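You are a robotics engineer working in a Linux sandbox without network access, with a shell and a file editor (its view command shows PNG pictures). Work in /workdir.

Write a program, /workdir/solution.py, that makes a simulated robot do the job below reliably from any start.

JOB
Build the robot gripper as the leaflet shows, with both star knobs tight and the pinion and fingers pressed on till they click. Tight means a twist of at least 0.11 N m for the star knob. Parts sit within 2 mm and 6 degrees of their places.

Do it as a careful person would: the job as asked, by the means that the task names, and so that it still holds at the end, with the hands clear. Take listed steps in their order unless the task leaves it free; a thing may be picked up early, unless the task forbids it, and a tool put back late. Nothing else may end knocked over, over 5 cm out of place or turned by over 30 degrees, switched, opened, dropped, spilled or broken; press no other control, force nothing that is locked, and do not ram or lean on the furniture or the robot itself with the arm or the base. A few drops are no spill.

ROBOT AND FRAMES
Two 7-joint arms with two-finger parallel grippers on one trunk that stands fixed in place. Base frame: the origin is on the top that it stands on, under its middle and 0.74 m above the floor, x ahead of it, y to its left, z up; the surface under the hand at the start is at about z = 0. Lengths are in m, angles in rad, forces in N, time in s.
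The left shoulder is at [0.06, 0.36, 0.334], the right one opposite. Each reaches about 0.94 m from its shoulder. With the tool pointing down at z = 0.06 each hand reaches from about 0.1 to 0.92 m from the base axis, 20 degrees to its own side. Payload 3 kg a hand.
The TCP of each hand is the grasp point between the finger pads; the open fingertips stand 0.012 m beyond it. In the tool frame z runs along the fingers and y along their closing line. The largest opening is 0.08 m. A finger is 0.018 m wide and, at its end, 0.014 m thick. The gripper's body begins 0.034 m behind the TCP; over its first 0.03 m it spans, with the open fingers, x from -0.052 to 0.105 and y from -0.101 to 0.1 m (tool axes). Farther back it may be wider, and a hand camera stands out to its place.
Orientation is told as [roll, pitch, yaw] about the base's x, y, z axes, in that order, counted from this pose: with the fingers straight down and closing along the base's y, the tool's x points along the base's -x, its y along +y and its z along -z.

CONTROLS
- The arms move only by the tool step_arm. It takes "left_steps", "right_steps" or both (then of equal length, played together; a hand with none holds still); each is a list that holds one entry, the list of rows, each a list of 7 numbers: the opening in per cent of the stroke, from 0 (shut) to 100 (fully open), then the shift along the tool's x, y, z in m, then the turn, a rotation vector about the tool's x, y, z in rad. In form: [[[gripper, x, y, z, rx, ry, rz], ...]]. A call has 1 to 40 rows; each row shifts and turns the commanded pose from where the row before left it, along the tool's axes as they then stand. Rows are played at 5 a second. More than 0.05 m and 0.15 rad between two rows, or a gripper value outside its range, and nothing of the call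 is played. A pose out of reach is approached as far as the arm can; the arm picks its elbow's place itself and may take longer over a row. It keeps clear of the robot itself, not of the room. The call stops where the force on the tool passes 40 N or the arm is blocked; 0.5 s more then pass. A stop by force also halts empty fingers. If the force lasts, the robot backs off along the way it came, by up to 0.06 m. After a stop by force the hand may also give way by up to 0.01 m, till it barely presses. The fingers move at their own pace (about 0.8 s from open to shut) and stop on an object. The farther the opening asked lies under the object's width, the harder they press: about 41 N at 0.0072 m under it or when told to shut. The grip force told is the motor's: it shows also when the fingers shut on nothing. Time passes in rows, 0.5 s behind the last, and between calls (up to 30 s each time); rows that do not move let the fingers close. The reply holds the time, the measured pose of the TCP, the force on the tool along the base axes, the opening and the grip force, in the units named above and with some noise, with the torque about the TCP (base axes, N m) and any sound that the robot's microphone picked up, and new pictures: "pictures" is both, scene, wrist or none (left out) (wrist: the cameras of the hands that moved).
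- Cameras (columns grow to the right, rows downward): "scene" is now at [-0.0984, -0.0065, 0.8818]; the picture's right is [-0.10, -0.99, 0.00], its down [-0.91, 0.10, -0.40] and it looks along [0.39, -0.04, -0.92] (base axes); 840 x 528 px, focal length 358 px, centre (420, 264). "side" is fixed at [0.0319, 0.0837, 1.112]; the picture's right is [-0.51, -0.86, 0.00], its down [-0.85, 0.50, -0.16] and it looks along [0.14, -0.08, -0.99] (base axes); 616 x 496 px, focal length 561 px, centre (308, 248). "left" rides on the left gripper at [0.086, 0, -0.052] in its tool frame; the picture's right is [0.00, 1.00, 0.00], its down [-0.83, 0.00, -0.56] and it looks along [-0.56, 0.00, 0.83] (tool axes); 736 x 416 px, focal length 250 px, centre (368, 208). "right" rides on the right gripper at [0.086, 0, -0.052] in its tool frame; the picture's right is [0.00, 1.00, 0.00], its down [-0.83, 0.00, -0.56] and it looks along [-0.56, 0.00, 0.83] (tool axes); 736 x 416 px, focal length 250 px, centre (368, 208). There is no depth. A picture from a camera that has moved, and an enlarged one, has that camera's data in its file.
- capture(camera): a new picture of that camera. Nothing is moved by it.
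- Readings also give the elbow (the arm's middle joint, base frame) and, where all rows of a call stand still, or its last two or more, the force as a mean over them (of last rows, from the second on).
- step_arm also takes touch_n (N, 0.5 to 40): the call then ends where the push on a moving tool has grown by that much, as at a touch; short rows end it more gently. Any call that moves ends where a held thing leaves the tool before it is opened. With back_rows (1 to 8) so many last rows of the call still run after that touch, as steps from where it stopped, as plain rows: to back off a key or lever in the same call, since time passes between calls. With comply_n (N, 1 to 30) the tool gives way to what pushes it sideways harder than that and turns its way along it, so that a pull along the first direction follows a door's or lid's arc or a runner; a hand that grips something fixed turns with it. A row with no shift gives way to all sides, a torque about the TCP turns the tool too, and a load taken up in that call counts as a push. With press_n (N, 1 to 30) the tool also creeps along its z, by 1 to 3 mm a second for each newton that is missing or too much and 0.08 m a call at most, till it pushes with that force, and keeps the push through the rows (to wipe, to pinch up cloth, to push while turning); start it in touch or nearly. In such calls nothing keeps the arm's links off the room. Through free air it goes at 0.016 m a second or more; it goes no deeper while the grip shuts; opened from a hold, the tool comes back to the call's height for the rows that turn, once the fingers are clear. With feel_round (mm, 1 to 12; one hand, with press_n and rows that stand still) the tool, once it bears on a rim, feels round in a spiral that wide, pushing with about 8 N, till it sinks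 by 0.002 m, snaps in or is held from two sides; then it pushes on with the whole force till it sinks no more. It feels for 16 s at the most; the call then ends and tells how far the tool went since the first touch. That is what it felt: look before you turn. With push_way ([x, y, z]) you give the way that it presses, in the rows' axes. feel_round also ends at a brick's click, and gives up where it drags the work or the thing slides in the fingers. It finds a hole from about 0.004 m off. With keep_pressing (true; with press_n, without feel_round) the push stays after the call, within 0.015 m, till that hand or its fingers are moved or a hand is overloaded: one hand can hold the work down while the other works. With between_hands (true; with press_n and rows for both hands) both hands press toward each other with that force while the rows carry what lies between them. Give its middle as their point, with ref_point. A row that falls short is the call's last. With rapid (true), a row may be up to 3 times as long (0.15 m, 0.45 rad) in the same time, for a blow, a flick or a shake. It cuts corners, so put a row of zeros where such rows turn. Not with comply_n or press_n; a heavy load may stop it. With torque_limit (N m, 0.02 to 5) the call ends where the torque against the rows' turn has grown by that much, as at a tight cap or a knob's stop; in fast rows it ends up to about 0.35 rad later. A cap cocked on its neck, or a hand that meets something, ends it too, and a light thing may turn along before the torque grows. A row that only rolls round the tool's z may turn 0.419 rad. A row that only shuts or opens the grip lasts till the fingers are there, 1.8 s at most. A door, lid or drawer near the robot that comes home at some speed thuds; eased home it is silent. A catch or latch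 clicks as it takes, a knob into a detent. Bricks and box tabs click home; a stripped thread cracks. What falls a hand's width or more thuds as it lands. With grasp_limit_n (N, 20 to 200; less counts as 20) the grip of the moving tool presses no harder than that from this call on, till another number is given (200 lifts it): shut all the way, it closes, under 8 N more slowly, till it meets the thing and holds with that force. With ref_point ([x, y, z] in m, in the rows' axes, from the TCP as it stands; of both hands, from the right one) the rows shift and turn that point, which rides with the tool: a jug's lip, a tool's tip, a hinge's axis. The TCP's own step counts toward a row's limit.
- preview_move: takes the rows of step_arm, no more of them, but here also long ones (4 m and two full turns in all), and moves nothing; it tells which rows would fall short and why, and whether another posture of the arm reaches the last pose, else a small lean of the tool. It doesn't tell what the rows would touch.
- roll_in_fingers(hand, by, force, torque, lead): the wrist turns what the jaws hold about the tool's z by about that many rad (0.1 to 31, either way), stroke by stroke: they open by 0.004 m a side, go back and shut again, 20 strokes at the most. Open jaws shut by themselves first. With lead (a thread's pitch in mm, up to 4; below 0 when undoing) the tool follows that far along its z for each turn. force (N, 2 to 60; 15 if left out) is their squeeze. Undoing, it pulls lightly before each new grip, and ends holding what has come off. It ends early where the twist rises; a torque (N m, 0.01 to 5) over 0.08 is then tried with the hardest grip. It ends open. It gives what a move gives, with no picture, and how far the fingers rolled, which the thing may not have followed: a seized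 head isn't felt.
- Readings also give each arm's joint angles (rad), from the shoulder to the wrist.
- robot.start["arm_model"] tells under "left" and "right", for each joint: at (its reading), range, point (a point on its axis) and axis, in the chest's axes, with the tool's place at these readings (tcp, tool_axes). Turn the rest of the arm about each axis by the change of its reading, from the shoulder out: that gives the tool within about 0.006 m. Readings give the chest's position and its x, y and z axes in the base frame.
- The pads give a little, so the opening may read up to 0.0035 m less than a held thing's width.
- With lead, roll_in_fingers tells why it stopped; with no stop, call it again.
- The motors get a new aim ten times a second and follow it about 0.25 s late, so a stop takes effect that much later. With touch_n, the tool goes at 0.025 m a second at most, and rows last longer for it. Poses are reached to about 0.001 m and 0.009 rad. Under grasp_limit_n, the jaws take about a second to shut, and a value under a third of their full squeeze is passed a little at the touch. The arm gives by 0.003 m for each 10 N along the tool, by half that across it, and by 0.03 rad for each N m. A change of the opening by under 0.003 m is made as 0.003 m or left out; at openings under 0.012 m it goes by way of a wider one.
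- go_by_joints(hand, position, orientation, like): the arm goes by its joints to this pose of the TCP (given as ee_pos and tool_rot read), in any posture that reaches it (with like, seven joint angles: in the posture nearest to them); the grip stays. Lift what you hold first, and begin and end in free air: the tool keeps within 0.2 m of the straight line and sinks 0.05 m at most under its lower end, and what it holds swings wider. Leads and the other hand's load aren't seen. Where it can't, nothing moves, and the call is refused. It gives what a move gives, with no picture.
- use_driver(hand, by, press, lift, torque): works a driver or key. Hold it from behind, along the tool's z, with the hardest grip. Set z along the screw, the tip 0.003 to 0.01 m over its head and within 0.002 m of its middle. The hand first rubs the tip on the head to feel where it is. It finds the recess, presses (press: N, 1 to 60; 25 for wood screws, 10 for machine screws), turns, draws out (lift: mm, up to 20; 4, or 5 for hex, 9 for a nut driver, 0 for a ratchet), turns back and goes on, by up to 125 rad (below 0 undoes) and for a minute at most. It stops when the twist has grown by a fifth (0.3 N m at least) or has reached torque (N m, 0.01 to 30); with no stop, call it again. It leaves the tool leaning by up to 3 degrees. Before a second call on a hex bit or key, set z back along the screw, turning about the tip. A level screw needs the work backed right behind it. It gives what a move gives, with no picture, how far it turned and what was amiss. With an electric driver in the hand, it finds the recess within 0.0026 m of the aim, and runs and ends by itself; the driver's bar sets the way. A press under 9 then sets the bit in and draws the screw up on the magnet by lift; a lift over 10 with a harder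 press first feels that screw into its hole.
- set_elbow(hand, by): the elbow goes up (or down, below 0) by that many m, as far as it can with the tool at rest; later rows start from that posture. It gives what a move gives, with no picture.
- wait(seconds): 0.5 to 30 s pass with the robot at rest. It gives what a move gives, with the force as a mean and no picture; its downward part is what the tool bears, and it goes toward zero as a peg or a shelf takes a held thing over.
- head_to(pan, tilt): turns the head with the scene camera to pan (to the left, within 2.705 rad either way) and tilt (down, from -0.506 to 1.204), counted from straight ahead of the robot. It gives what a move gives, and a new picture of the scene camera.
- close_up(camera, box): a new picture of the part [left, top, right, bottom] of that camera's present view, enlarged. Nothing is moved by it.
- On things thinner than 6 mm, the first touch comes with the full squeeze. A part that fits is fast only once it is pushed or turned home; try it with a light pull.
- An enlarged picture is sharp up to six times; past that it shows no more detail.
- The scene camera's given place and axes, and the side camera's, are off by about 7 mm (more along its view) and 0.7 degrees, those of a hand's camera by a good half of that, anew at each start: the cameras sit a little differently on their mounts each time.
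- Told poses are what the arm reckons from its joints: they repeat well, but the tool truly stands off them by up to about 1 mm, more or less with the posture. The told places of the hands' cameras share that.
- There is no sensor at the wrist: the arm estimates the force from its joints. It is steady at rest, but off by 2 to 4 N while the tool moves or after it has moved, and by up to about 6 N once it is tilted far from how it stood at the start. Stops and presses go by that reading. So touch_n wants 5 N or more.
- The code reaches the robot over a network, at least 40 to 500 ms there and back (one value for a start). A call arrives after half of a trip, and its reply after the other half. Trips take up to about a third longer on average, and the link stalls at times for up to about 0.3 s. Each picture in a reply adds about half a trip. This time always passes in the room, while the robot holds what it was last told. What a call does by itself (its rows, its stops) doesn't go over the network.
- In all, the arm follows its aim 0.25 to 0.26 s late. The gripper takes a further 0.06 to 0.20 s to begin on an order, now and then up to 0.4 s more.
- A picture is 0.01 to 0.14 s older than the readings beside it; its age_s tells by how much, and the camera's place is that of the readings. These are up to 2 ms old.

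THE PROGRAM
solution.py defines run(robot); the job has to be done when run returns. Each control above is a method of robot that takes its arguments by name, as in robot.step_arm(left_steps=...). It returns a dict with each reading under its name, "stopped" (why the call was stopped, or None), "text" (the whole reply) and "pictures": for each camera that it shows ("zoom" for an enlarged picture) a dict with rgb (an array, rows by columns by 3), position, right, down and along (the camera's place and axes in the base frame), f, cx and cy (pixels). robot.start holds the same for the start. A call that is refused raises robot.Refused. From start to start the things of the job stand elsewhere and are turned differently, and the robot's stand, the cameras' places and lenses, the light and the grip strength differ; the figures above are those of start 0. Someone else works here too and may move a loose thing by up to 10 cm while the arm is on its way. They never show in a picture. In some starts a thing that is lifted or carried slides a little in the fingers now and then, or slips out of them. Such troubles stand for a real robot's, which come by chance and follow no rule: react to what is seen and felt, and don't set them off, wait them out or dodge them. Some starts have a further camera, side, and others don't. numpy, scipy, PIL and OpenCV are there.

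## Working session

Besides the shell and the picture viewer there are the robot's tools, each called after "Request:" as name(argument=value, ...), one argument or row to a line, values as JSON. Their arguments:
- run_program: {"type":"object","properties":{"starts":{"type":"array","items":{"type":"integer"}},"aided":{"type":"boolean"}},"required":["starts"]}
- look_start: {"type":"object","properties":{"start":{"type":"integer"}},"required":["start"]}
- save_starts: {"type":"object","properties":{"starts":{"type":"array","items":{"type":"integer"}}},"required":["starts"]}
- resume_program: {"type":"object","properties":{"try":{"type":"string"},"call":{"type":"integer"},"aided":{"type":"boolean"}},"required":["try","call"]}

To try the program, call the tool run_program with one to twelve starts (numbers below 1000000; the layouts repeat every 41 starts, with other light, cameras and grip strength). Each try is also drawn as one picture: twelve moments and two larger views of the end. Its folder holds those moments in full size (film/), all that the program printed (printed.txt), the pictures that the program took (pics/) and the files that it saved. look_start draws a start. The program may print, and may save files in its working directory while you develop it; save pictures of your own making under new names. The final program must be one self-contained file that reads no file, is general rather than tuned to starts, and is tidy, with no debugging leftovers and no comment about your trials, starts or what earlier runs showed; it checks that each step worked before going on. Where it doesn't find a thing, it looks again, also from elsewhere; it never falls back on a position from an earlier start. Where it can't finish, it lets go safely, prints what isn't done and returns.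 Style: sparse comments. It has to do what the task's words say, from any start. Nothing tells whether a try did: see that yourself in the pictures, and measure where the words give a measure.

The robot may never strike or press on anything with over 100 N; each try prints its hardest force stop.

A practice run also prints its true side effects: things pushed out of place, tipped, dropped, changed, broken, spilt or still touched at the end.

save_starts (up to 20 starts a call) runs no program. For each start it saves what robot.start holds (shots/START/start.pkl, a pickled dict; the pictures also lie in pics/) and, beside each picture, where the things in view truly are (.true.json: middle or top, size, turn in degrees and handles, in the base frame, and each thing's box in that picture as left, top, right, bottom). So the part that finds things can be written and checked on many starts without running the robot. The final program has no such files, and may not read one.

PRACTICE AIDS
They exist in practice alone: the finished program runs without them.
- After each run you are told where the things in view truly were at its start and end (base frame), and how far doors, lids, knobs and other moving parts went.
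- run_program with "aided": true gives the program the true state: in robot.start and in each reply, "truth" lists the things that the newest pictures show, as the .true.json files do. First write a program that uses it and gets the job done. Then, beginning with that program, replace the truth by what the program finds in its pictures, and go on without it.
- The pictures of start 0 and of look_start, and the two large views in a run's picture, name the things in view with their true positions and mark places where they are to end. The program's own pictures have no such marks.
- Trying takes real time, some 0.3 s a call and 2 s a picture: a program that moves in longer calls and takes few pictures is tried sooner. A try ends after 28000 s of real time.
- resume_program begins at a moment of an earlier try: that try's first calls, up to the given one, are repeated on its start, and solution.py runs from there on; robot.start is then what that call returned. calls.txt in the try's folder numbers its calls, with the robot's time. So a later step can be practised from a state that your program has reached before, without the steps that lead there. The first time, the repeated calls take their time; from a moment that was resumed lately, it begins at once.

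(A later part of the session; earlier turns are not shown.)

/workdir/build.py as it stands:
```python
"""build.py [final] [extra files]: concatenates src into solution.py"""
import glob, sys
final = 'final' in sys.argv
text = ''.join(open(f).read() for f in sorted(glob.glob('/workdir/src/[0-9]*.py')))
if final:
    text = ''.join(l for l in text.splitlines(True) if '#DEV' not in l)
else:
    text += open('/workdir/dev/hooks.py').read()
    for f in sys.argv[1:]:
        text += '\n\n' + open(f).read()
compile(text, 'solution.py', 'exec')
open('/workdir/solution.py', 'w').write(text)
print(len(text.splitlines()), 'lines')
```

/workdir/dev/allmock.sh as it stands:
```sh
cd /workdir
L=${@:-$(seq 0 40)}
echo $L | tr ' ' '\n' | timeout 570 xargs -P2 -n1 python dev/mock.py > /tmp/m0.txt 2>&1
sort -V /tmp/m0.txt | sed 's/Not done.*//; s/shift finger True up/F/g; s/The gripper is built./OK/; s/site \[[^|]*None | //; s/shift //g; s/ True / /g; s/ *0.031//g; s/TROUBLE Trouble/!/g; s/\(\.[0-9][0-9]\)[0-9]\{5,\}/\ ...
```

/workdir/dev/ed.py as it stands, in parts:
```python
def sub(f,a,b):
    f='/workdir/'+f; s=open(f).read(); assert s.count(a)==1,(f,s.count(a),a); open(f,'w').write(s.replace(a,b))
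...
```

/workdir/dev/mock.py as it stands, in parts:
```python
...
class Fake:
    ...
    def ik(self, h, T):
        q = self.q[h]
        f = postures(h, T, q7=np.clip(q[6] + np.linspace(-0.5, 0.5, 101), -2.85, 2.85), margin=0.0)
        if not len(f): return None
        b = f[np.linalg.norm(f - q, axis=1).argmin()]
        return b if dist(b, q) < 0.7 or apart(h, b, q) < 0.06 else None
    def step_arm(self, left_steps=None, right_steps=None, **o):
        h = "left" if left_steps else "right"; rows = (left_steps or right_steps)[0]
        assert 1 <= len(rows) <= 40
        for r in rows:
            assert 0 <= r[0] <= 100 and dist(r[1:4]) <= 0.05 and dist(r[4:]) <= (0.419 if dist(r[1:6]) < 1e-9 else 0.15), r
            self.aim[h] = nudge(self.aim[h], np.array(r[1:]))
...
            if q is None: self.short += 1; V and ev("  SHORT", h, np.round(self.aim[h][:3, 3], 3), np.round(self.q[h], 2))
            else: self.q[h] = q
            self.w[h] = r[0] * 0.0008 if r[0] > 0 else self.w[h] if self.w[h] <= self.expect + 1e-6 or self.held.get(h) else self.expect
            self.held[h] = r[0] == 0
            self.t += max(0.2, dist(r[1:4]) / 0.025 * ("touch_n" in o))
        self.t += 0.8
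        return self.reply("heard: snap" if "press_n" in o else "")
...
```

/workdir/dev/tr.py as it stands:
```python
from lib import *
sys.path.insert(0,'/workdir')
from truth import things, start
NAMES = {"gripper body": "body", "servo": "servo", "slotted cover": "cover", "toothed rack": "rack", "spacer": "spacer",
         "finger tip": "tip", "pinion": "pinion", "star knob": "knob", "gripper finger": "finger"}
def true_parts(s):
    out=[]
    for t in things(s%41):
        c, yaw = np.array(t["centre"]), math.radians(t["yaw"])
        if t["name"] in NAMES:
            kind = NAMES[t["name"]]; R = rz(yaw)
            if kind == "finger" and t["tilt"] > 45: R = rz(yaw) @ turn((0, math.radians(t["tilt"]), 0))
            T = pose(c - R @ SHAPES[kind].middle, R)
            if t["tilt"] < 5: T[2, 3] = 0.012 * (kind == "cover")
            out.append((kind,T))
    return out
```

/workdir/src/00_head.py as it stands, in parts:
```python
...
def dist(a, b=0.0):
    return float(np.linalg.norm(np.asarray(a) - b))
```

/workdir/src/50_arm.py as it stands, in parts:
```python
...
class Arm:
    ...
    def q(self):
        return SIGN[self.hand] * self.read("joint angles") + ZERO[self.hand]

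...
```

```bash
cd /workdir && python - <<'E'
import sys; sys.path.insert(0,'dev')
from ed import *
sub('dev/mock.py', """            q = self.ik(h, self.aim[h]) if dist(r[1:]) > 1e-9 else self.q[h]
""", """            q = self.ik(h, self.aim[h]) if dist(r[1:6]) > 1e-9 else self.q[h] + np.eye(7)[6] * r[6]
            if q is not None and abs(q[6]) > 2.87: q = None
""")
E
cat dev/ed.py; bash dev/allmock.sh 8 13 18 20 22 27 28 29 32 34 36 38
```

```text
def sub(f,a,b):
    f='/workdir/'+f; s=open(f).read(); assert s.count(a)==1,(f,s.count(a),a); open(f,'w').write(s.replace(a,b))
def cut(f,a,b,new=''):
    """replaces from the start of a up to (not including) b"""
    f='/workdir/'+f; s=open(f).read(); assert s.count(a)==1,(f,s.count(a),a); i=s.index(a); j=s.index(b,i+1) if b else len(s)
    open(f,'w').write(s[:i]+new+s[j:])
L8 calls 403 t 668 short 0 cpu 15 | site [0.286 0.038] 0.19 0.85 | F [0.24 0.21] 4s | finger [ 0.28 -0.12] 2s | F [ 0.23 -0.12] 4s | OK
L13 calls 452 t 746 short 0 cpu 22 | body [0.36 0.16] 4s | site [0.36 0.16] -1.05 0.64 | rack [ 0.34 -0.02] 2s | knob [ 0.3 -0.06] 2s | F [ 0.24 -0.07] 3s | F [ 0.25 -0.02] 4s | tip [ 0.36 -0.04] 2s | OK
L18 calls 303 t 494 short 0 cpu 42 | site [0.267 0.053] 0.02 1.21 | finger [ 0.27 -0.09] 3s | !('the left arm finds no free way') | STOP
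L20 calls 437 t 729 short 0 cpu 22 | body [ 0.2 -0.08] 5s | site [ 0.2 -0.08] 1.57 1.45 | spacer [0.34 0.2 ] 2s | finger [0.32 0.1 ] 2s | F [ 0.32 -0.23] 4s | F [0.35 0.2 ] 3s | OK
L22 calls 414 t 671 short 33 cpu 27 | body [0.38 0.14] 6s | site [0.38 0.14] -2.09 1.00 | servo [ 0.2 -0.24] 2s | F [0.22 0.01] 3s | F [ 0.24 -0.05] 4s | !('the left arm finds no free way') | STOP
L27 calls 439 t 738 short 0 cpu 20 | body [0.2 0.1] 5s | site [0.2 0.1] -1.57 0.91 | knob [0.36 0.12] 2s | F [ 0.42 -0.25] 2s | finger [ 0.29 -0.05] 2s | F [ 0.31 -0.08] 3s | OK
L28 calls 334 t 550 short 0 cpu 39 | site [0.304 0.157] 1.27 1.12 | servo [0.46 0.3 ] 1s | rack [0.46 0.3 ] 1s | !('the left arm finds no free way') | STOP
L29 calls 430 t 724 short 0 cpu 16 | site [0.287 0.095] -0.99 1.20 | spacer [ 0.42 -0.04] 2s | F [ 0.32 -0.13] 4s | finger [ 0.37 -0.15] 2s | F [ 0.37 -0.12] 3s | OK
L32 calls 402 t 660 short 33 cpu 23 | site [0.363 0.178] 0.89 0.99 | rack [0.28 0. ] 2s | rack [0.28 0. ] 1s | finger [ 0.36 -0.04] 2s | F [ 0.28 -0.17] 4s | F [ 0.39 -0.02] 3s | !('the left arm finds no free way') | STOP
L34 calls 449 t 768 short 0 cpu 19 | site [ 0.302 -0.005] -3.0 0.41 | rack [0.34 0.18] 2s | finger [ 0.18 -0.18] 3s | F [0.39 0.16] 4s | F [0.22 0.17] 4s | tip [0.4 0.14] 1s | OK
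L36 calls 439 t 738 short 0 cpu 18 | site [0.275 0.218] -1.55 1.44 | rack [0.42 0.36] 2s | F [ 0.24 -0.03] 3s | finger [ 0.25 -0.09] 3s | F [0.25 0. ] 4s | tip [0.28 0. ] 1s | OK
L38 calls 437 t 719 short 1 cpu 18 | body [0.24 0.06] 4s | site [0.24 0.06] 1.05 0.85 | rack [0.44 0.16] 1s | cover [0.42 0.2 ] 1s | F [ 0.23 -0.16] 3s | OK
```

Request:
run_program(
  starts=[9,25,5,0,2,26],
  aided=true,
)

```text
start 9: the program ran to its end; ended at 928 s after 516 calls; force stops 0; side effects: none; picture: runs/024_start9/film.png
truly, at the start (base frame, m): gripper body middle [0.243, 0.012, 0.03], turned -79.0 degrees; servo middle [0.229, -0.132, 0.021], turned -112.0 degrees; slotted cover middle [0.375, -0.235, 0.015], turned -90.0 degrees; toothed rack middle [0.355, 0.159, 0.018], turned -17.0 degrees; spacer middle [0.373, -0.138, 0.009], turned 131.0 degrees; finger tip middle [0.431, 0.013, 0.014], turned -82.0 degrees; toothed rack middle [0.357, 0.028, 0.018], turned 163.0 degrees; spacer middle [0.167, -0.04, 0.009], turned 55.0 degrees; finger tip middle [0.127, -0.135, 0.014], turned -105.0 degrees; pinion middle [0.11, 0.116, 0.004], turned -64.0 degrees; star knob middle [0.272, 0.214, 0.007], turned -11.0 degrees; gripper finger middle [0.35, -0.086, 0.007], turned -66.0 degrees; star knob middle [0.285, -0.096, 0.007], turned -100.0 degrees; gripper finger middle [0.226, -0.246, 0.007], turned 24.0 degrees; leaflet middle [0.577, -0.082, 0.133], turned -89.0 degrees; thumb nut middle [0.25, 0.46, 0.007], turned -90.0 degrees
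truly, at the end (base frame, m): gripper body middle [0.252, 0.013, 0.03], turned -96.0 degrees; servo middle [0.253, 0.023, 0.024], turned -95.0 degrees; slotted cover middle [0.252, 0.013, 0.051], turned -96.0 degrees; toothed rack middle [0.235, 0.013, 0.048], turned -96.0 degrees; spacer middle [0.245, -0.05, 0.039], turned 153.0 degrees; finger tip middle [0.25, -0.018, 0.1], turned -96.0 degrees; toothed rack middle [0.269, 0.012, 0.048], turned 84.0 degrees; spacer middle [0.258, 0.077, 0.039], turned 62.0 degrees; finger tip middle [0.255, 0.044, 0.1], turned -96.0 degrees; pinion middle [0.252, 0.013, 0.045], turned -113.0 degrees; star knob middle [0.258, 0.077, 0.06], turned 69.0 degrees; gripper finger middle [0.241, -0.017, 0.082], turned -96.0 degrees; star knob middle [0.245, -0.05, 0.06], turned -139.0 degrees; gripper finger middle [0.264, 0.043, 0.082], turned 84.0 degrees; carton of orange filament middle [0.41, -0.526, 0.105], turned -85.0 degrees; carton of grey filament middle [0.41, -0.52, 0.035], turned -92.0 degrees
[27] site [0.243 0.012 0.031] -1.37 1.1955259620880645
[300] TROUBLE Lost("the knob isn't where it was") 
[300] search knob [0.267 0.215 0.   ]
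The gripper is built.

start 25: the program ran to its end; ended at 1431 s after 693 calls; force stops 1, the hardest at 40 N; side effects: none; picture: runs/024_start25/film.png
truly, at the start (base frame, m): gripper body middle [0.403, -0.102, 0.03], turned -5.0 degrees; servo middle [0.26, 0.26, 0.021], turned 31.0 degrees; slotted cover middle [0.423, -0.233, 0.015], turned -92.0 degrees; toothed rack middle [0.271, 0.112, 0.018], turned -22.0 degrees; spacer middle [0.23, 0.001, 0.009], turned -39.0 degrees; finger tip middle [0.205, -0.152, 0.014], turned -165.0 degrees; toothed rack middle [0.338, 0.028, 0.018], turned 50.0 degrees; spacer middle [0.26, -0.074, 0.009], turned 111.0 degrees; finger tip middle [0.225, -0.292, 0.014], turned -57.0 degrees; pinion middle [0.188, 0.208, 0.004], turned -87.0 degrees; star knob middle [0.384, -0.031, 0.007], turned 2.0 degrees; gripper finger middle [0.155, 0.055, 0.007], turned 86.0 degrees; star knob middle [0.165, -0.142, 0.007], turned 10.0 degrees; gripper finger middle [0.227, -0.392, 0.007], turned -45.0 degrees; leaflet middle [0.625, -0.076, 0.133], turned -88.0 degrees; carton of orange filament middle [0.46, -0.526, 0.105], turned -85.0 degrees
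truly, at the end (base frame, m): gripper body middle [0.404, 0.127, 0.03], turned -79.0 degrees; servo middle [0.402, 0.137, 0.025], turned -78.0 degrees; slotted cover middle [0.404, 0.127, 0.05], turned -79.0 degrees; toothed rack middle [0.388, 0.123, 0.048], turned -79.0 degrees; spacer middle [0.417, 0.064, 0.039], turned -48.0 degrees; finger tip middle [0.412, 0.097, 0.1], turned -79.0 degrees; toothed rack middle [0.421, 0.131, 0.048], turned 101.0 degrees; spacer middle [0.392, 0.19, 0.039], turned 101.0 degrees; finger tip middle [0.396, 0.156, 0.1], turned -79.0 degrees; pinion middle [0.404, 0.127, 0.044], turned -122.0 degrees; star knob middle [0.417, 0.064, 0.06], turned -136.0 degrees; gripper finger middle [0.402, 0.096, 0.082], turned -79.0 degrees; star knob middle [0.392, 0.19, 0.059], turned 41.0 degrees; gripper finger middle [0.406, 0.158, 0.082], turned 101.0 degrees; carton of orange filament middle [0.46, -0.526, 0.105], turned -85.0 degrees; gearbox cover middle [0.4, 0.575, 0.012], turned -85.0 degrees
[26] site [ 0.402 -0.102  0.031] -0.07 None
[40] site [0.4   0.12  0.031] -1.05 0.5812705274777036
[130] TROUBLE Trouble('the rack slid in the jaws') 
[189] TROUBLE Trouble('the spacer slid in the jaws') 
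[207] TROUBLE Trouble('the spacer slid in the jaws') 
[243] TROUBLE Lost('the cover slipped out of the right hand') 
[244] search cover [ 0.421 -0.233  0.   ]
[274] TROUBLE Trouble('the cover slid in the jaws') 
[579] TROUBLE Trouble('the right arm finds no free way') 
[641] TROUBLE Trouble('the tip slid in the jaws') 
The gripper is built.

start 5: the program ran to its end; ended at 1062 s after 722 calls; force stops 0; side effects: none; picture: runs/024_start5/film.png
truly, at the start (base frame, m): gripper body middle [0.392, 0.094, 0.03], turned 10.0 degrees; servo middle [0.124, 0.032, 0.021], turned 54.0 degrees; slotted cover middle [0.435, -0.049, 0.015], turned -93.0 degrees; toothed rack middle [0.095, 0.195, 0.018], turned 14.0 degrees; spacer middle [0.499, -0.044, 0.009], turned 56.0 degrees; finger tip middle [0.222, -0.195, 0.014], turned 82.0 degrees; toothed rack middle [0.222, 0.128, 0.018], turned 91.0 degrees; spacer middle [0.311, 0.433, 0.009], turned -151.0 degrees; finger tip middle [0.263, 0.052, 0.014], turned -60.0 degrees; pinion middle [0.423, 0.199, 0.004], turned -36.0 degrees; star knob middle [0.122, -0.091, 0.007], turned 69.0 degrees; gripper finger middle [0.302, 0.2, 0.007], turned -157.0 degrees; star knob middle [0.299, -0.051, 0.007], turned -109.0 degrees; gripper finger middle [0.194, -0.01, 0.007], turned 118.0 degrees; leaflet middle [0.624, 0.15, 0.133], turned -90.0 degrees; carton of orange filament middle [0.46, -0.326, 0.105], turned -85.0 degrees
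truly, at the end (base frame, m): gripper body middle [0.388, 0.077, 0.03], turned -22.0 degrees; servo middle [0.379, 0.081, 0.025], turned -23.0 degrees; slotted cover middle [0.388, 0.077, 0.05], turned 157.0 degrees; toothed rack middle [0.396, 0.093, 0.048], turned 158.0 degrees; spacer middle [0.329, 0.102, 0.039], turned -12.0 degrees; finger tip middle [0.361, 0.087, 0.1], turned 158.0 degrees; toothed rack middle [0.382, 0.061, 0.048], turned -22.0 degrees; spacer middle [0.447, 0.053, 0.039], turned -20.0 degrees; finger tip middle [0.417, 0.067, 0.1], turned -23.0 degrees; pinion middle [0.388, 0.077, 0.044], turned -91.0 degrees; star knob middle [0.329, 0.101, 0.059], turned -80.0 degrees; gripper finger middle [0.413, 0.058, 0.082], turned -23.0 degrees; star knob middle [0.447, 0.053, 0.06], turned -113.0 degrees; gripper finger middle [0.364, 0.096, 0.082], turned 158.0 degrees; thumb nut middle [0.3, 0.66, 0.007], turned -90.0 degrees; thumb nut middle [0.24, 0.66, 0.007], turned -90.0 degrees
[25] site [0.393 0.094 0.031] 0.17 1.2769908671131378
[37] search servo None
[77] TROUBLE Trouble('the servo slid in the jaws') 
[197] TROUBLE Trouble('the spacer slid in the jaws') 
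[216] TROUBLE Trouble('the spacer slid in the jaws') 
[273] TROUBLE Trouble('the cover slid in the jaws') 
[621] search finger None
The gripper is built.

start 0: the program ran to its end; ended at 197 s after 144 calls; force stops 0; side effects: none; picture: runs/024_start0/film.png
truly, at the start (base frame, m): gripper body middle [0.396, -0.115, 0.03], turned -116.0 degrees; servo middle [0.271, 0.049, 0.021], turned 151.0 degrees; slotted cover middle [0.425, -0.285, 0.015], turned -90.0 degrees; toothed rack middle [0.246, 0.23, 0.018], turned -123.0 degrees; spacer middle [0.201, -0.124, 0.009], turned 68.0 degrees; finger tip middle [0.261, -0.278, 0.014], turned -22.0 degrees; toothed rack middle [0.068, -0.002, 0.018], turned -91.0 degrees; spacer middle [0.39, -0.009, 0.009], turned 119.0 degrees; finger tip middle [0.28, -0.085, 0.014], turned -166.0 degrees; pinion middle [0.403, 0.047, 0.004], turned 137.0 degrees; star knob middle [0.191, -0.385, 0.007], turned -120.0 degrees; gripper finger middle [0.276, -0.418, 0.007], turned -81.0 degrees; star knob middle [0.27, -0.011, 0.007], turned 101.0 degrees; gripper finger middle [0.363, -0.419, 0.007], turned -159.0 degrees; leaflet middle [0.612, -0.09, 0.133], turned -89.0 degrees; carton of orange filament middle [0.46, -0.576, 0.105], turned -85.0 degrees
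truly, at the end (base frame, m): gripper body middle [0.395, -0.115, 0.03], turned -116.0 degrees; servo middle [0.4, -0.107, 0.025], turned -116.0 degrees; slotted cover middle [0.425, -0.285, 0.015], turned -90.0 degrees; toothed rack middle [0.379, -0.108, 0.048], turned -116.0 degrees; spacer middle [0.201, -0.124, 0.009], turned 68.0 degrees; finger tip middle [0.261, -0.278, 0.014], turned -22.0 degrees; toothed rack middle [0.068, -0.002, 0.018], turned -91.0 degrees; spacer middle [0.39, -0.009, 0.009], turned 119.0 degrees; finger tip middle [0.28, -0.085, 0.014], turned -166.0 degrees; pinion middle [0.395, -0.115, 0.044], turned 131.0 degrees; star knob middle [0.191, -0.385, 0.007], turned -120.0 degrees; gripper finger middle [0.276, -0.418, 0.007], turned -81.0 degrees; star knob middle [0.27, -0.011, 0.007], turned 101.0 degrees; gripper finger middle [0.363, -0.419, 0.007], turned -159.0 degrees; carton of orange filament middle [0.46, -0.576, 0.105], turned -85.0 degrees; thumb nut middle [0.3, 0.47, 0.007], turned -90.0 degrees
[26] site [ 0.395 -0.115  0.031] -2.03 0.7395562142758648
[99] search rack None
[134] TROUBLE Trouble('something is in the way next to the rack') 
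[136] TROUBLE Trouble('no hand gets to the rack') 
[138] TROUBLE Trouble('no hand gets to the rack') 
[139] TROUBLE Trouble('no hand gets to the rack') 
[140] TROUBLE Trouble('no hand gets to the rack') 
[141] TROUBLE Trouble('no hand gets to the rack') 
[142] TROUBLE Trouble('no hand gets to the rack') 
[143] TROUBLE Trouble('no hand gets to the rack') 
Stopped, since no hand gets to the rack. Not done: fitting a rack, fitting a spacer, fitting a spacer, fitting a cover, fitting a knob, tightening a knob, fitting a knob, tightening a knob, fitting a finger, fitting a finger, fitting a tip, fitting a tip.

start 2: the program ran to its end; ended at 272 s after 149 calls; force stops 0; side effects: none; picture: runs/024_start2/film.png
truly, at the start (base frame, m): gripper body middle [0.283, -0.503, 0.03], turned 133.0 degrees; servo middle [0.153, -0.629, 0.021], turned -34.0 degrees; slotted cover middle [0.433, -0.725, 0.015], turned -93.0 degrees; toothed rack middle [0.382, -0.386, 0.018], turned -98.0 degrees; spacer middle [0.461, -0.234, 0.009], turned 142.0 degrees; finger tip middle [0.417, -0.549, 0.014], turned -140.0 degrees; toothed rack middle [0.447, -0.297, 0.018], turned -124.0 degrees; spacer middle [0.457, -0.525, 0.009], turned 128.0 degrees; finger tip middle [0.304, -0.692, 0.014], turned 25.0 degrees; pinion middle [0.146, -0.266, 0.004], turned -154.0 degrees; star knob middle [0.076, -0.54, 0.007], turned -5.0 degrees; gripper finger middle [0.125, -0.735, 0.007], turned 97.0 degrees; star knob middle [0.257, -0.613, 0.007], turned 137.0 degrees; gripper finger middle [0.298, -0.787, 0.007], turned 4.0 degrees; leaflet middle [0.605, -0.538, 0.133], turned -95.0 degrees; gearbox cover middle [0.4, 0.075, 0.012], turned -85.0 degrees
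truly, at the end (base frame, m): gripper body middle [0.377, -0.098, 0.03], turned 90.0 degrees; servo middle [0.377, -0.108, 0.025], turned 90.0 degrees; slotted cover middle [0.433, -0.725, 0.015], turned -93.0 degrees; toothed rack middle [0.382, -0.386, 0.018], turned -98.0 degrees; spacer middle [0.461, -0.234, 0.009], turned 142.0 degrees; finger tip middle [0.417, -0.549, 0.014], turned -140.0 degrees; toothed rack middle [0.447, -0.297, 0.018], turned -124.0 degrees; spacer middle [0.457, -0.525, 0.009], turned 128.0 degrees; finger tip middle [0.304, -0.692, 0.014], turned 25.0 degrees; pinion middle [0.146, -0.266, 0.004], turned -154.0 degrees; star knob middle [0.076, -0.54, 0.007], turned -5.0 degrees; gripper finger middle [0.125, -0.735, 0.007], turned 97.0 degrees; star knob middle [0.257, -0.613, 0.007], turned 137.0 degrees; gripper finger middle [0.298, -0.787, 0.007], turned 4.0 degrees; leaflet middle [0.605, -0.538, 0.133], turned -95.0 degrees; planet carrier middle [0.32, 0.34, 0.014], turned -70.0 degrees
[35] site [ 0.282 -0.503  0.031] 2.32 None
[48] site [ 0.38  -0.1    0.031] 1.57 0.632009322657444
[71] TROUBLE Trouble('the right arm took another posture') 
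[111] TROUBLE Trouble('something is in the way next to the pinion') 
[121] TROUBLE Trouble('something is in the way next to the pinion') 
[125] TROUBLE Trouble('something is in the way next to the pinion') 
[129] TROUBLE Trouble('something is in the way next to the pinion') 
[133] TROUBLE Trouble('something is in the way next to the pinion') 
[137] TROUBLE Trouble('something is in the way next to the pinion') 
[141] TROUBLE Trouble('something is in the way next to the pinion') 
[145] TROUBLE Trouble('something is in the way next to the pinion') 
Stopped, since something is in the way next to the pinion. Not done: fitting a pinion, fitting a rack, fitting a rack, fitting a spacer, fitting a spacer, fitting a cover, fitting a knob, tightening a knob, fitting a knob, tightening a knob, fitting a finger, fitting a finger, fitting a tip, fitting a tip.

start 26: the program ran to its end; ended at 972 s after 575 calls; force stops 0; side effects: none; picture: runs/024_start26/film.png
truly, at the start (base frame, m): gripper body middle [0.235, 0.212, 0.03], turned 85.0 degrees; servo middle [0.43, 0.046, 0.021], turned -20.0 degrees; slotted cover middle [0.425, -0.335, 0.015], turned -90.0 degrees; toothed rack middle [0.396, -0.144, 0.018], turned 82.0 degrees; finger tip middle [0.354, -0.202, 0.014], turned 97.0 degrees; toothed rack middle [0.261, -0.279, 0.018], turned 31.0 degrees; spacer middle [0.324, -0.129, 0.009], turned -5.0 degrees; finger tip middle [0.288, -0.066, 0.014], turned -126.0 degrees; pinion middle [0.202, 0.058, 0.004], turned 16.0 degrees; star knob middle [0.251, 0.02, 0.007], turned 166.0 degrees; gripper finger middle [0.145, -0.169, 0.007], turned -139.0 degrees; star knob middle [0.268, -0.429, 0.007], turned 144.0 degrees; gripper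 finger middle [0.495, -0.328, 0.007], turned 169.0 degrees; carton of orange filament middle [0.46, -0.626, 0.105], turned -85.0 degrees; carton of grey filament middle [0.46, -0.62, 0.035], turned -92.0 degrees; leaflet middle [0.624, -0.15, 0.133], turned -90.0 degrees
truly, at the end (base frame, m): gripper body middle [0.236, 0.211, 0.03], turned 86.0 degrees; servo middle [0.236, 0.2, 0.025], turned 86.0 degrees; slotted cover middle [0.236, 0.211, 0.051], turned 86.0 degrees; toothed rack middle [0.254, 0.209, 0.048], turned 86.0 degrees; finger tip middle [0.416, -0.209, 0.014], turned 96.0 degrees; toothed rack middle [0.219, 0.212, 0.048], turned -94.0 degrees; spacer middle [0.241, 0.275, 0.039], turned 58.0 degrees; finger tip middle [0.288, -0.066, 0.014], turned -126.0 degrees; pinion middle [0.237, 0.21, 0.044], turned -4.0 degrees; star knob middle [0.38, 0.12, 0.007], turned -90.0 degrees; gripper finger middle [0.145, -0.169, 0.007], turned -139.0 degrees; star knob middle [0.268, -0.429, 0.007], turned 144.0 degrees; gripper finger middle [0.495, -0.328, 0.007], turned 170.0 degrees; carton of orange filament middle [0.46, -0.626, 0.105], turned -85.0 degrees; carton of grey filament middle [0.46, -0.62, 0.035], turned -92.0 degrees; gearbox cover middle [0.4, 0.475, 0.012], turned -85.0 degrees
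[26] site [0.235 0.212 0.031] 1.5 2.118551708135497
[116] TROUBLE Trouble('the rack slid in the jaws') 
[165] TROUBLE Lost("the spacer isn't where it was") 
[173] TROUBLE Lost("the spacer isn't where it was") 
[174] search spacer None
[238] TROUBLE Trouble('the spacer slid in the jaws') 
[256] TROUBLE Trouble('the spacer slid in the jaws') 
[326] TROUBLE Trouble("the knob doesn't go in") 
[361] TROUBLE Trouble("the knob doesn't go in") 
[394] TROUBLE Trouble("the knob doesn't go in") 
[429] TROUBLE Trouble("the knob doesn't go in") 
[464] TROUBLE Trouble("the knob doesn't go in") 
[499] TROUBLE Trouble("the knob doesn't go in") 
[532] TROUBLE Trouble("the knob doesn't go in") 
[565] TROUBLE Trouble("the knob doesn't go in") 
Stopped, since the knob doesn't go in. Not done: fitting a knob, tightening a knob, fitting a knob, tightening a knob, fitting a finger, fitting a finger, fitting a tip, fitting a tip.
```

View /workdir/runs/024_start9/film.png

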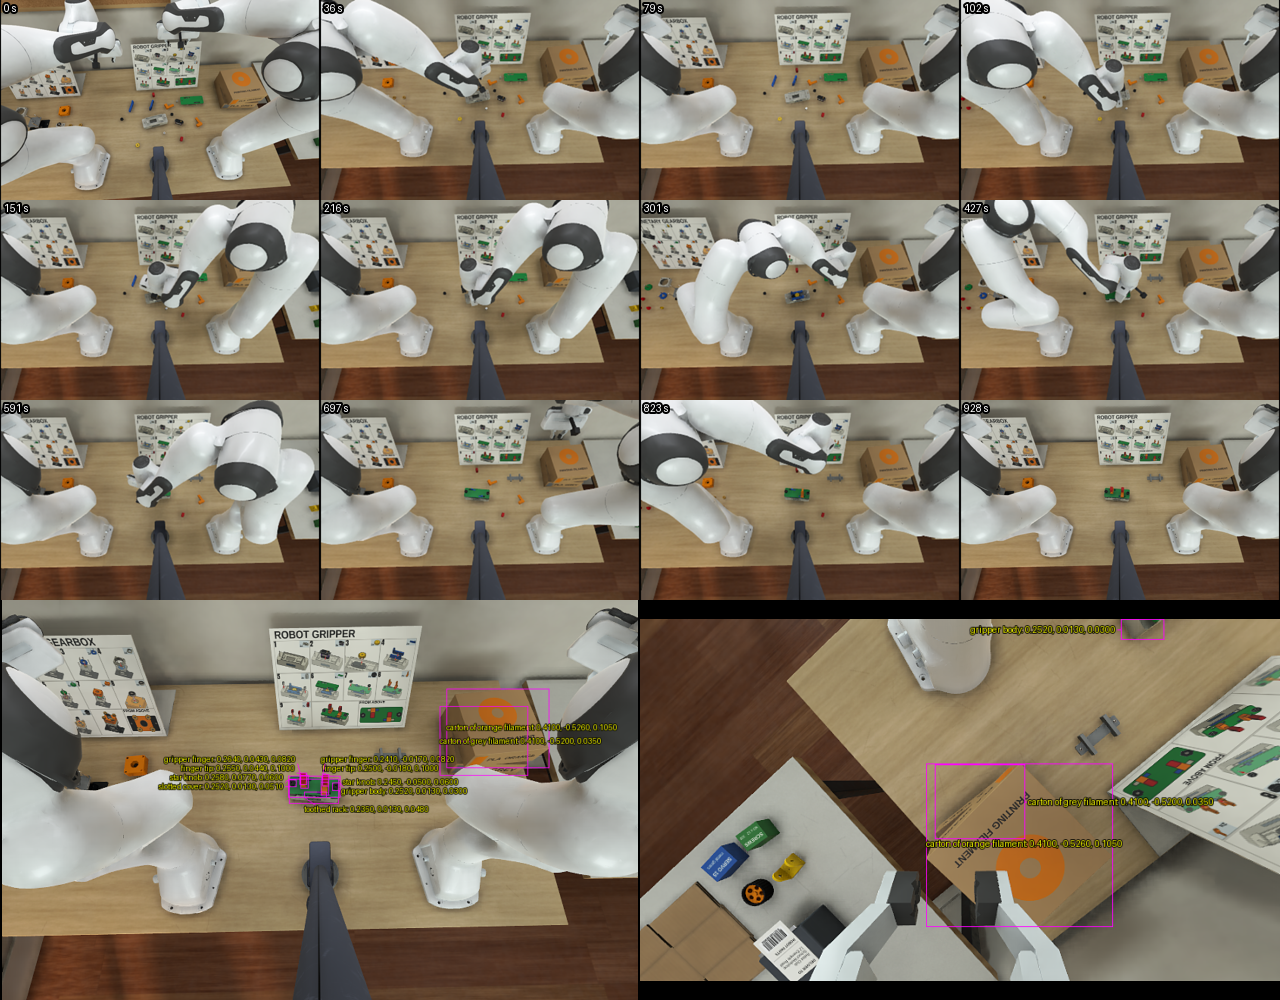

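```bash
cd /workdir && awk '/## fitting a knob/{f=1} /## fitting a finger/{f=0} f' runs/024_start9/log.txt | grep -v -E "rows|swing" | cut -c1-230 | head -90
```

```text
[185 t322] ## fitting a knob
[188 t327] identify knob left [np.float64(0.63), np.float64(0.63)] [ 2.5  1.9 -0.2] up [0. 0. 1.] z -0.2
[190 t331]   low 0.19 [0.7 1.1 0.  0.  0.  1.7] joint [ 0.7 -0.2 -0.9  0.   0.  -8.2]
[192 t333]   shut knob 0.0186 0.19 [ -1.4   1.1   0.    0.    0.  -45.4] hold [ -0.9   1.9  -0.7   1.5   1.1 -58.9]
[195 t338] identify body left [np.float64(0.52)] [-0.   0.3  0.1] up [0. 0. 1.] z -0.2
[197 t342]   held knob 0.21 0.22 1.7 [ -0.2  -0.1  -2.2   0.1 107.6   0.5] w 0.0186
[198 t342]   low 0.37 [-0.  -0.3  0.   0.   0.   1.2] joint [ 0.  -0.2  0.1  0.   0.   1.2]
[200 t348]       > step_arm {'touch_n': 5} stopped in row 9 (left hand): the force on the tool changed by as much as was asked; the commanded pose now lies on the row's line, as far along as the tool got
[200 t348]   in knob 0 0 [ 0.1 -0.2  5.7  1.5  1.1 -1.3] [-1.  -1.4  1. ]
[205 t355] identify body left [np.float64(0.45)] [ 5.  -1.7 -0.2] up [0. 0. 1.] z -0.2
[205 t355]   member knob 0.61 [ -0.6   0.1   2.8   0.    0.  590.8]
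[205 t355] ## tightening a knob
[208 t367] identify body left [np.float64(0.49)] [ 0.4 -0.2  0.2] up [0. 0. 1.] z -0.0
[210 t370]   low 0.39 [-0.2 -0.1  0.   0.   0.  -0.3] joint [0.  0.  0.  0.  0.  0.1]
[211 t370]   follow 0.39 [ 0.1 -0.1  0.   0.   0.   0.3] tcp [-0.4 -0.2 35.9] q7 -2.54 [-0.6 -2.5  0.3] [ 0.17 -0.1   0.2 ] 0.0264 [(0.03, -84.0), (0.064, 40.0)]
[211 t370]   member knob 0.54 [  0.    0.    3.5   0.    0.  591.3]
[219 t385]   follow 0.41 [ -1.3  -0.9   0.    0.    0.  -40.8] tcp [ 1.2  1.7 34.1] q7 2.09 [-0.2 -1.3  0.3] [ 0.05 -0.01 -0.03] 0.0267 [(0.03, -86.0), (0.063, 128.0)]
[219 t385]   member knob 0.49 [ 0.   0.   2.9  0.   0.  85.4]
[227 t400]   follow 0.47 [ 2.7  1.   0.   0.   0.  56.1] tcp [-1.6 -0.7 33.5] q7 2.57 [-1.5 -1.5 -0.6] [ 0.07 -0.21  0.02] 0.0267 [(0.03, -83.0), (0.062, -148.0)]
[227 t400]   member knob 0.4 [  0.    0.    2.2   0.    0.  477.6]
[235 t415]   follow 0.42 [ -2.   -0.4   0.    0.    0.  -23.8] tcp [-0.3  1.3 34.2] q7 2.63 [-0.5 -1.9 -1.2] [ 0.14 -0.04  0.11] 0.0275 [(0.03, -84.0), (0.062, -94.0)]
[235 t415]   member knob 0.45 [  0.    0.    2.    0.    0.  353.2]
[243 t430]   follow 0.42 [ 0.7  0.9  0.   0.   0.  -4.4] tcp [-0.1 -0.7 34.2] q7 2.7 [-0.3 -2.2  0.8] [ 0.21 -0.14 -0.03] 0.0273 [(0.03, -84.0), (0.061, -38.0)]
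[243 t430]   member knob 0.45 [  0.    0.    1.3   0.    0.  285.3]
[251 t444]   follow 0.4 [ -0.5  -1.9   0.    0.    0.  -47.8] tcp [-0.2  2.2 33.7] q7 1.97 [-1.5 -1.4 -0.7] [ 0.06 -0.17  0.  ] 0.0267 [(0.03, -87.0), (0.061, 67.0)]
[251 t444]   member knob 0.39 [ 0.   0.   0.8  0.   0.  88.8]
[257 t455]   follow 0.37 [-0.6  0.5  0.   0.   0.   6.3] tcp [ 1.4  1.4 17.7] q7 -1.57 [-4.1  1.3 19.6] [0.17 0.02 0.26] 0.0183 [(0.03, -87.0), (0.06, 53.0)]
[259 t457]   follow 0.45 [ 0.9  0.   0.   0.   0.  -2.7] tcp [ 1.1  1.4 16.7] q7 -1.35 [-3.6  1.9 19.5] [0.01 0.05 0.24] 0.0183 [(0.03, -87.0), (0.06, 38.0)]
[261 t460]   follow 0.39 [-0.1 -0.2  0.   0.   0.  -2.4] tcp [ 1.5  1.3 16.2] q7 -1.13 [-3.8 -1.7 19.2] [0.15 0.05 0.29] 0.0183 [(0.03, -87.0), (0.06, 24.0)]
[263 t463]   follow 0.4 [-0.2  0.1  0.   0.   0.   1.5] tcp [ 1.8  0.7 15.5] q7 -0.91 [-6.8 -1.7 19.7] [0.12 0.18 0.16] 0.0183 [(0.03, -87.0), (0.06, 10.0)]
[265 t466]   follow 0.43 [-0.1 -0.1  0.   0.   0.   0.4] tcp [ 2.   0.4 14.8] q7 -0.7 [-4.6 -2.5 16.5] [0.2  0.08 0.02] 0.0183 [(0.03, -87.0), (0.06, -4.0)]
[267 t468]   follow 0.38 [0.9 0.3 0.  0.  0.  6.4] tcp [ 0.7 -0.1 14.1] q7 -0.48 [-9.1 -1.2 20.7] [ 0.44 -0.04  0.13] 0.0183 [(0.03, -87.0), (0.06, -19.0)]
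[269 t470]   follow 0.33 [-1.1  0.   0.   0.   0.   0.5] tcp [ 1.6 -0.3 14. ] q7 -0.26 [-8.3 -1.  18.8] [ 0.37 -0.11  0.24] 0.0183 [(0.03, -86.0), (0.06, -33.0)]
[271 t473]   follow 0.31 [0.1 1.2 0.  0.  0.  4.4] tcp [ 1.2 -1.5 13.9] q7 -0.05 [-7.4 -1.6 18.3] [0.23 0.02 0.14] 0.0183 [(0.03, -86.0), (0.06, -48.0)]
[273 t475]   follow 0.26 [ 0.3  0.3  0.   0.   0.  14.2] tcp [ 0.6 -1.5 13.8] q7 0.17 [-5.7  0.6 20. ] [0.36 0.2  0.16] 0.0183 [(0.03, -86.0), (0.06, -62.0)]
[276 t479]   follow 0.33 [-0.1  0.1  0.   0.   0.  -8. ] tcp [-0.8  1.4 28.4] q7 0.22 [-0.8 -0.9  0.3] [ 0.19 -0.14  0.1 ] 0.0273 [(0.03, -86.0), (0.06, -62.0)]
[276 t479]   member knob 0.49 [   0.     0.     0.5    0.     0.  -100.8]
[282 t489]   follow 0.36 [0.7 0.9 0.  0.  0.  3.9] tcp [-0.5  0.4 12.6] q7 -1.43 [-3.5  2.9 22.3] [ 0.2  -0.09  0.25] 0.0188 [(0.03, -86.0), (0.06, -76.0)]
[284 t492]   follow 0.32 [ -0.6   0.    0.    0.    0.  -18.3] tcp [ 0.1  0.4 12.5] q7 -1.21 [-5.   0.8 20. ] [ 0.07 -0.25  0.27] 0.0188 [(0.03, -86.0), (0.06, -91.0)]
[286 t494]   follow 0.3 [-1.2  0.3  0.   0.   0.   1.8] tcp [ 1.5  0.  12.5] q7 -1.0 [-2.6  2.2 19.4] [0.12 0.17 0.27] 0.0186 [(0.03, -86.0), (0.06, -105.0)]
[288 t497]   follow 0.37 [  1.3  -0.    0.    0.    0.  -25.4] tcp [ 0.3 -0.1 12.4] q7 -0.78 [-3.6  1.4 21.3] [0.33 0.12 0.44] 0.0188 [(0.03, -88.0), (0.06, -119.0)]
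[290 t499]   follow 0.42 [  0.3   0.3   0.    0.    0.  -55.5] tcp [ 0.2 -0.3 12.4] q7 -0.57 [-3.7  1.8 18.1] [ 0.21 -0.02  0.28] 0.0188 [(0.03, -91.0), (0.06, -134.0)]
[294 t504] identify body left [np.float64(0.56)] [-0.   0.1 -0.4] up [0. 0. 1.] z -0.4
[294 t504]   member knob 0.62 [   0.9   -0.4   -0.7    0.     0.  -209.2]
[294 t504] ## fitting a knob
[300 t517] identify knob right [np.float64(0.08)] [ 9.1 10.3  0. ] up [0. 0. 1.] z 0.0
[300 t517] TROUBLE Lost("the knob isn't where it was") 
[300 t517] search knob [0.267 0.215 0.   ]
[304 t521]   seen knob 0.46 [0.254 0.307 0.007] up [-0. -0.  1.] -167
[305 t521]   seen knob 0.48 [0.253 0.307 0.007] up [-0. -0.  1.] -162
[310 t531] identify knob right [np.float64(0.45), np.float64(0.51)] [ 0.8 -2.  -0.2] up [0. 0. 1.] z -0.2
[312 t536]   low 0.52 [ 0.6 -0.5  0.   0.   0.   2.7] joint [-0.1  0.2 -0.6  0.   0.   1.4]
[314 t538]   shut knob 0.0186 0.4 [0.  0.3 0.  0.  0.  2.3] hold [-0.1 -0.2  0.  -1.5 -3.5  3.9]
[318 t546] identify body right [np.float64(0.47)] [ 0.8 -1.2 -0. ] up [0. 0. 1.] z -0.5
[320 t550]   held knob 0.42 0.45 0.1 [ 0.7  0.  -0.5 -0.2  5.4 -0.7] w 0.0186
[321 t550]   low 0.41 [-0.4 -0.2  0.   0.   0.  -0.1] joint [-0.2  0.1  0.3  0.   0.  -0.6]
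[323 t556]       > step_arm {'touch_n': 5} stopped in row 11 (right hand): the force on the tool changed by as much as was asked; the commanded pose now lies on the row's line, as far along as the tool got
[323 t556]   in knob 0 0 [ 0.1  0.4  4.3  0.5 -3.5  1.4] [ 1.8 -0.8  1.5]
[328 t564] identify body right [np.float64(0.47)] [1.9 0.3 0.3] up [0. 0. 1.] z 0.1
[328 t564]   member knob 0.62 [  0.6   1.    2.1   0.    0.  124.5]
[328 t564] ## tightening a knob
[331 t574] identify body right [np.float64(0.45)] [ 0.3 -1.3 -0.3] up [0. 0. 1.] z -0.2
[333 t578]   low 0.34 [-0.1 -0.3  0.   0.   0.  -0.4] joint [-0.1 -0.   0.1  0.   0.  -1.3]
[334 t578]   follow 0.33 [0.  0.  0.  0.  0.  0.5] tcp [ 0.  -0.1 34.8] q7 -2.44 [ 0.7 -0.5  0.8] [ 0.21  0.   -0.01] 0.0267 [(0.03, -89.0), (0.064, -172.0), (0.06, -131.0)]
[334 t578]   member knob 0.49 [  0.    0.    3.    0.    0.  101.7]
[342 t592]   follow 0.39 [ 0.2 -1.2  0.   0.   0.  22.6] tcp [-0.4  0.8 33.6] q7 2.14 [ 1.2 -0.4  0.6] [ 0.06  0.04 -0.14] 0.0273 [(0.03, -87.0), (0.063, -110.0), (0.06, -130.0)]
[342 t592]   member knob 0.48 [ -0.    0.    3.2   0.    0.  129.6]
[350 t606]   follow 0.46 [ -0.1   2.    0.    0.    0.  -60.4] tcp [ 0.5 -1.5 33.8] q7 2.61 [ 1.4 -0.1  0.6] [ 0.23  0.03 -0.17] 0.0267 [(0.03, -91.0), (0.062, -26.0), (0.06, -133.0)]
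[350 t606]   member knob 0.47 [  -0.     0.     2.7    0.     0.  -420.6]
[358 t622]   follow 0.43 [-0.3 -2.4  0.   0.   0.   8.4] tcp [ 0.6  1.4 35.2] q7 2.62 [ 0.8 -0.4  1.1] [0.11 0.18 0.02] 0.0273 [(0.03, -91.0), (0.062, 28.0), (0.06, -133.0)]
[358 t622]   member knob 0.52 [  -0.     0.     2.     0.     0.  -559.8]
[366 t637]   follow 0.37 [  0.2   2.1   0.    0.    0.  -16.3] tcp [ 0.7 -1.  33.9] q7 2.61 [ 0.2 -0.6  0.1] [0.13 0.04 0.03] 0.0267 [(0.03, -91.0), (0.061, 82.0), (0.06, -134.0)]
[366 t637]   member knob 0.4 [  -0.     0.     1.2    0.     0.  -595.3]
[374 t652]   follow 0.35 [ 1.  -1.8  0.   0.   0.  22.3] tcp [-1.8  0.  33. ] q7 1.62 [ 0.7 -0.6  0.2] [ 0.15  0.09 -0.07] 0.0267 [(0.03, -90.0), (0.06, -160.0), (0.06, -132.0)]
[374 t652]   member knob 0.42 [  -0.     0.     0.4    0.     0.  -691.7]
[380 t662]   follow 0.28 [-1.1 -0.4  0.   0.   0.  -1.6] tcp [-1.5  1.8 15.9] q7 -1.86 [ 1.1 -5.2 17.8] [ 0.07 -0.04  0.08] 0.0186 [(0.031, -90.0), (0.06, -175.0), (0.062, -132.0)]
[382 t665]   follow 0.24 [ -0.6   0.2   0.    0.    0.  -13.6] tcp [-1.6  1.8 15.6] q7 -1.65 [ 0.7 -4.5 18.2] [-0.17  0.11 -0.03] 0.0186 [(0.032, -90.0), (0.06, 170.0), (0.064, -132.0)]
[384 t667]   follow 0.27 [-0.2 -0.1  0.   0.   0.   4.5] tcp [-0.5  2.1 14.6] q7 -1.42 [ 2.  -4.8 17.8] [-0.04  0.18  0.12] 0.0186 [(0.031, -90.0), (0.06, 155.0), (0.063, -132.0)]
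[386 t670]   follow 0.27 [-0.8  0.1  0.   0.   0.  -1.1] tcp [ 0.6  2.  14.3] q7 -1.2 [ 1.9 -6.1 17.8] [-0.01  0.3   0.18] 0.0186 [(0.031, -90.0), (0.06, 140.0), (0.063, -132.0)]
[388 t672]   follow 0.28 [ 0.4  0.1  0.   0.   0.  -2.2] tcp [ 0.1  1.9 14.2] q7 -0.98 [ 0.9 -6.2 22.9] [-0.01  0.23  0.25] 0.0186 [(0.032, -90.0), (0.06, 126.0), (0.063, -132.0)]
[390 t675]   follow 0.27 [-1.6 -0.1  0.   0.   0.   2.5] tcp [ 1.4  1.8 13.7] q7 -0.75 [ 0.8 -5.7 20.9] [-0.05  0.14  0.19] 0.0186 [(0.032, -90.0), (0.06, 111.0), (0.064, -133.0)]
[392 t677]   follow 0.3 [ -1.9   0.1   0.    0.    0.  -37.4] tcp [ 2.9  1.6 13.6] q7 -0.54 [ 0.8 -4.9 20.9] [-0.14  0.01  0.12] 0.0186 [(0.032, -90.0), (0.06, 97.0), (0.064, -133.0)]
[394 t680]   follow 0.3 [ 1.9 -0.   0.   0.   0.  -3.3] tcp [ 0.7  1.  13.7] q7 -0.31 [-0.9 -4.6 20. ] [-0.13 -0.01  0.11] 0.0186 [(0.033, -91.0), (0.06, 83.0), (0.066, -134.0)]
[396 t682]   follow 0.33 [ -1.    0.2   0.    0.    0.  -61.4] tcp [ 1.2  0.7 13.6] q7 -0.09 [-2.2 -2.3 18.8] [ 0.08 -0.11 -0.01] 0.0186 [(0.032, -95.0), (0.06, 69.0), (0.064, -139.0)]
[400 t688] identify body right [np.float64(0.57)] [ 0.4  1.  -0.2] up [0. 0. 1.] z -0.3
[400 t688]   member knob 0.6 [  -2.2   -0.2   -2.6    0.     0.  -789.6]
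```

```bash
cd /workdir && ls old/src_twohand dev; grep -n "def \|HOLD" old/src_twohand/80_build.py old/src_twohand/75_plan.py | head -50; cat dev/resume.py; ls runs/024_start9/*.state | tr '\n' ' '
```

```text
dev:
allmock.sh
base.py
body.pkl
body2.pkl
diag.py
ed.py
hooks.py
lib.py
mock.py
pmodels.py
resume.py
st.py
state66.pkl
t1.py
t10.py
t11.py
t12.py
t13.py
t14.py
t15.py
t16.py
t17.py
t18.py
t19.py
t2.py
t20.py
t21.py
t22.py
t23.py
t24.py
t25.py
t26.py
t3.py
t30.py
t31.py
t32.py
t4.py
t5.py
t6.py
t7.py
t8.py
t9.py
tr.py
tri.py
util.py
x0.py
x1.py
x2.py
x3.py
x4.py
x4s.py
x5.py

old/src_twohand:
00_head.py
10_shape.py
15_parts.py
20_fit.py
25_find.py
30_kin.py
35_balls.py
40_space.py
50_arm.py
60_rig.py
65_scout.py
70_handling.py
75_plan.py
80_build.py
90_run.py
old/src_twohand/80_build.py:12:    def __init__(self, robot):
old/src_twohand/80_build.py:16:    def find_body(self, near=None):
old/src_twohand/80_build.py:24:    def prepare(self):
old/src_twohand/80_build.py:39:    def see_body(self, arm):
old/src_twohand/80_build.py:48:    def measure(self, view, n, ranges):
old/src_twohand/80_build.py:59:    def line_up(self, arm, n):
old/src_twohand/80_build.py:82:    def sink(self, arm, seat):
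old/src_twohand/80_build.py:95:    def press(self, arm, kind):
old/src_twohand/80_build.py:103:    def roll(self, arm, angle):
old/src_twohand/80_build.py:110:    def mount(self, n):
old/src_twohand/80_build.py:124:    def inspect(self, n, limit):
old/src_twohand/80_build.py:142:    def thumb(self, n):
old/src_twohand/80_build.py:161:    def fit(self, n):
old/src_twohand/80_build.py:168:        def home():
old/src_twohand/80_build.py:177:    def clasp(self, holder, hold):
old/src_twohand/80_build.py:187:    def screw_down(self, arm, n):
old/src_twohand/80_build.py:203:    def tighten(self, n):
old/src_twohand/75_plan.py:5:def from_above(x, y, z, width, yaws=(0, PI)):
old/src_twohand/75_plan.py:34:HOLDS = [at(-68, 0, 53) @ pose(R=turn((0, -math.radians(tilt), 0)) @ rz(side) @ DOWN)
old/src_twohand/75_plan.py:41:    def used_by(self, n):
old/src_twohand/75_plan.py:45:    def seat_lane(self, n, T, arm, grip):
old/src_twohand/75_plan.py:53:    def ways_in(self, n, T, grips):
old/src_twohand/75_plan.py:58:    def teams(self, n, T):
old/src_twohand/75_plan.py:65:            for hold in (at(yaw=PI * (seat[0, 3] < 0)) @ H for H in HOLDS):
old/src_twohand/75_plan.py:71:    def site_cost(self, T):
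old/src_twohand/75_plan.py:84:    def move_body(self):
old/src_twohand/75_plan.py:88:    def prospect(self, thing, choices, T):
old/src_twohand/75_plan.py:95:    def make_room(self, thing):
old/src_twohand/75_plan.py:108:    def fetch(self, n):
"""resume.py statefile [extra.py]: builds a solution that goes on from a checkpoint"""
import sys, base64, subprocess, os
f=sys.argv[1]; n=int(os.path.basename(f)[1:5])
open('/workdir/dev/xres.py','w').write(f'''import base64
STATE = pickle.loads(base64.b64decode({base64.b64encode(open(f,"rb").read())!r}))
_S["calls"] = {n}
_run = run
def run(robot):
    robot.start = dict(STATE["now"], pictures={{}})
    _run(robot)
''')
subprocess.run(['python','/workdir/build.py','/workdir/dev/xres.py']+sys.argv[2:])
print('resume at call',n)
runs/024_start9/c0000_kit.state runs/024_start9/c0039_servo.state runs/024_start9/c0061_pinion.state runs/024_start9/c0085_rack.state runs/024_start9/c0107_rack.state runs/024_start9/c0125_spacer.state runs/024_start9/c0144_spacer.state runs/024_start9/c0162_cover.state runs/024_start9/c0185_knob.state runs/024_start9/c0205_knob.state runs/024_start9/c0294_knob.state runs/024_start9/c0300_trouble.state runs/024_start9/c0328_knob.state runs/024_start9/c0400_finger.state runs/024_start9/c0437_finger.state runs/024_start9/c0473_tip.state runs/024_start9/c0493_tip.state 
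```

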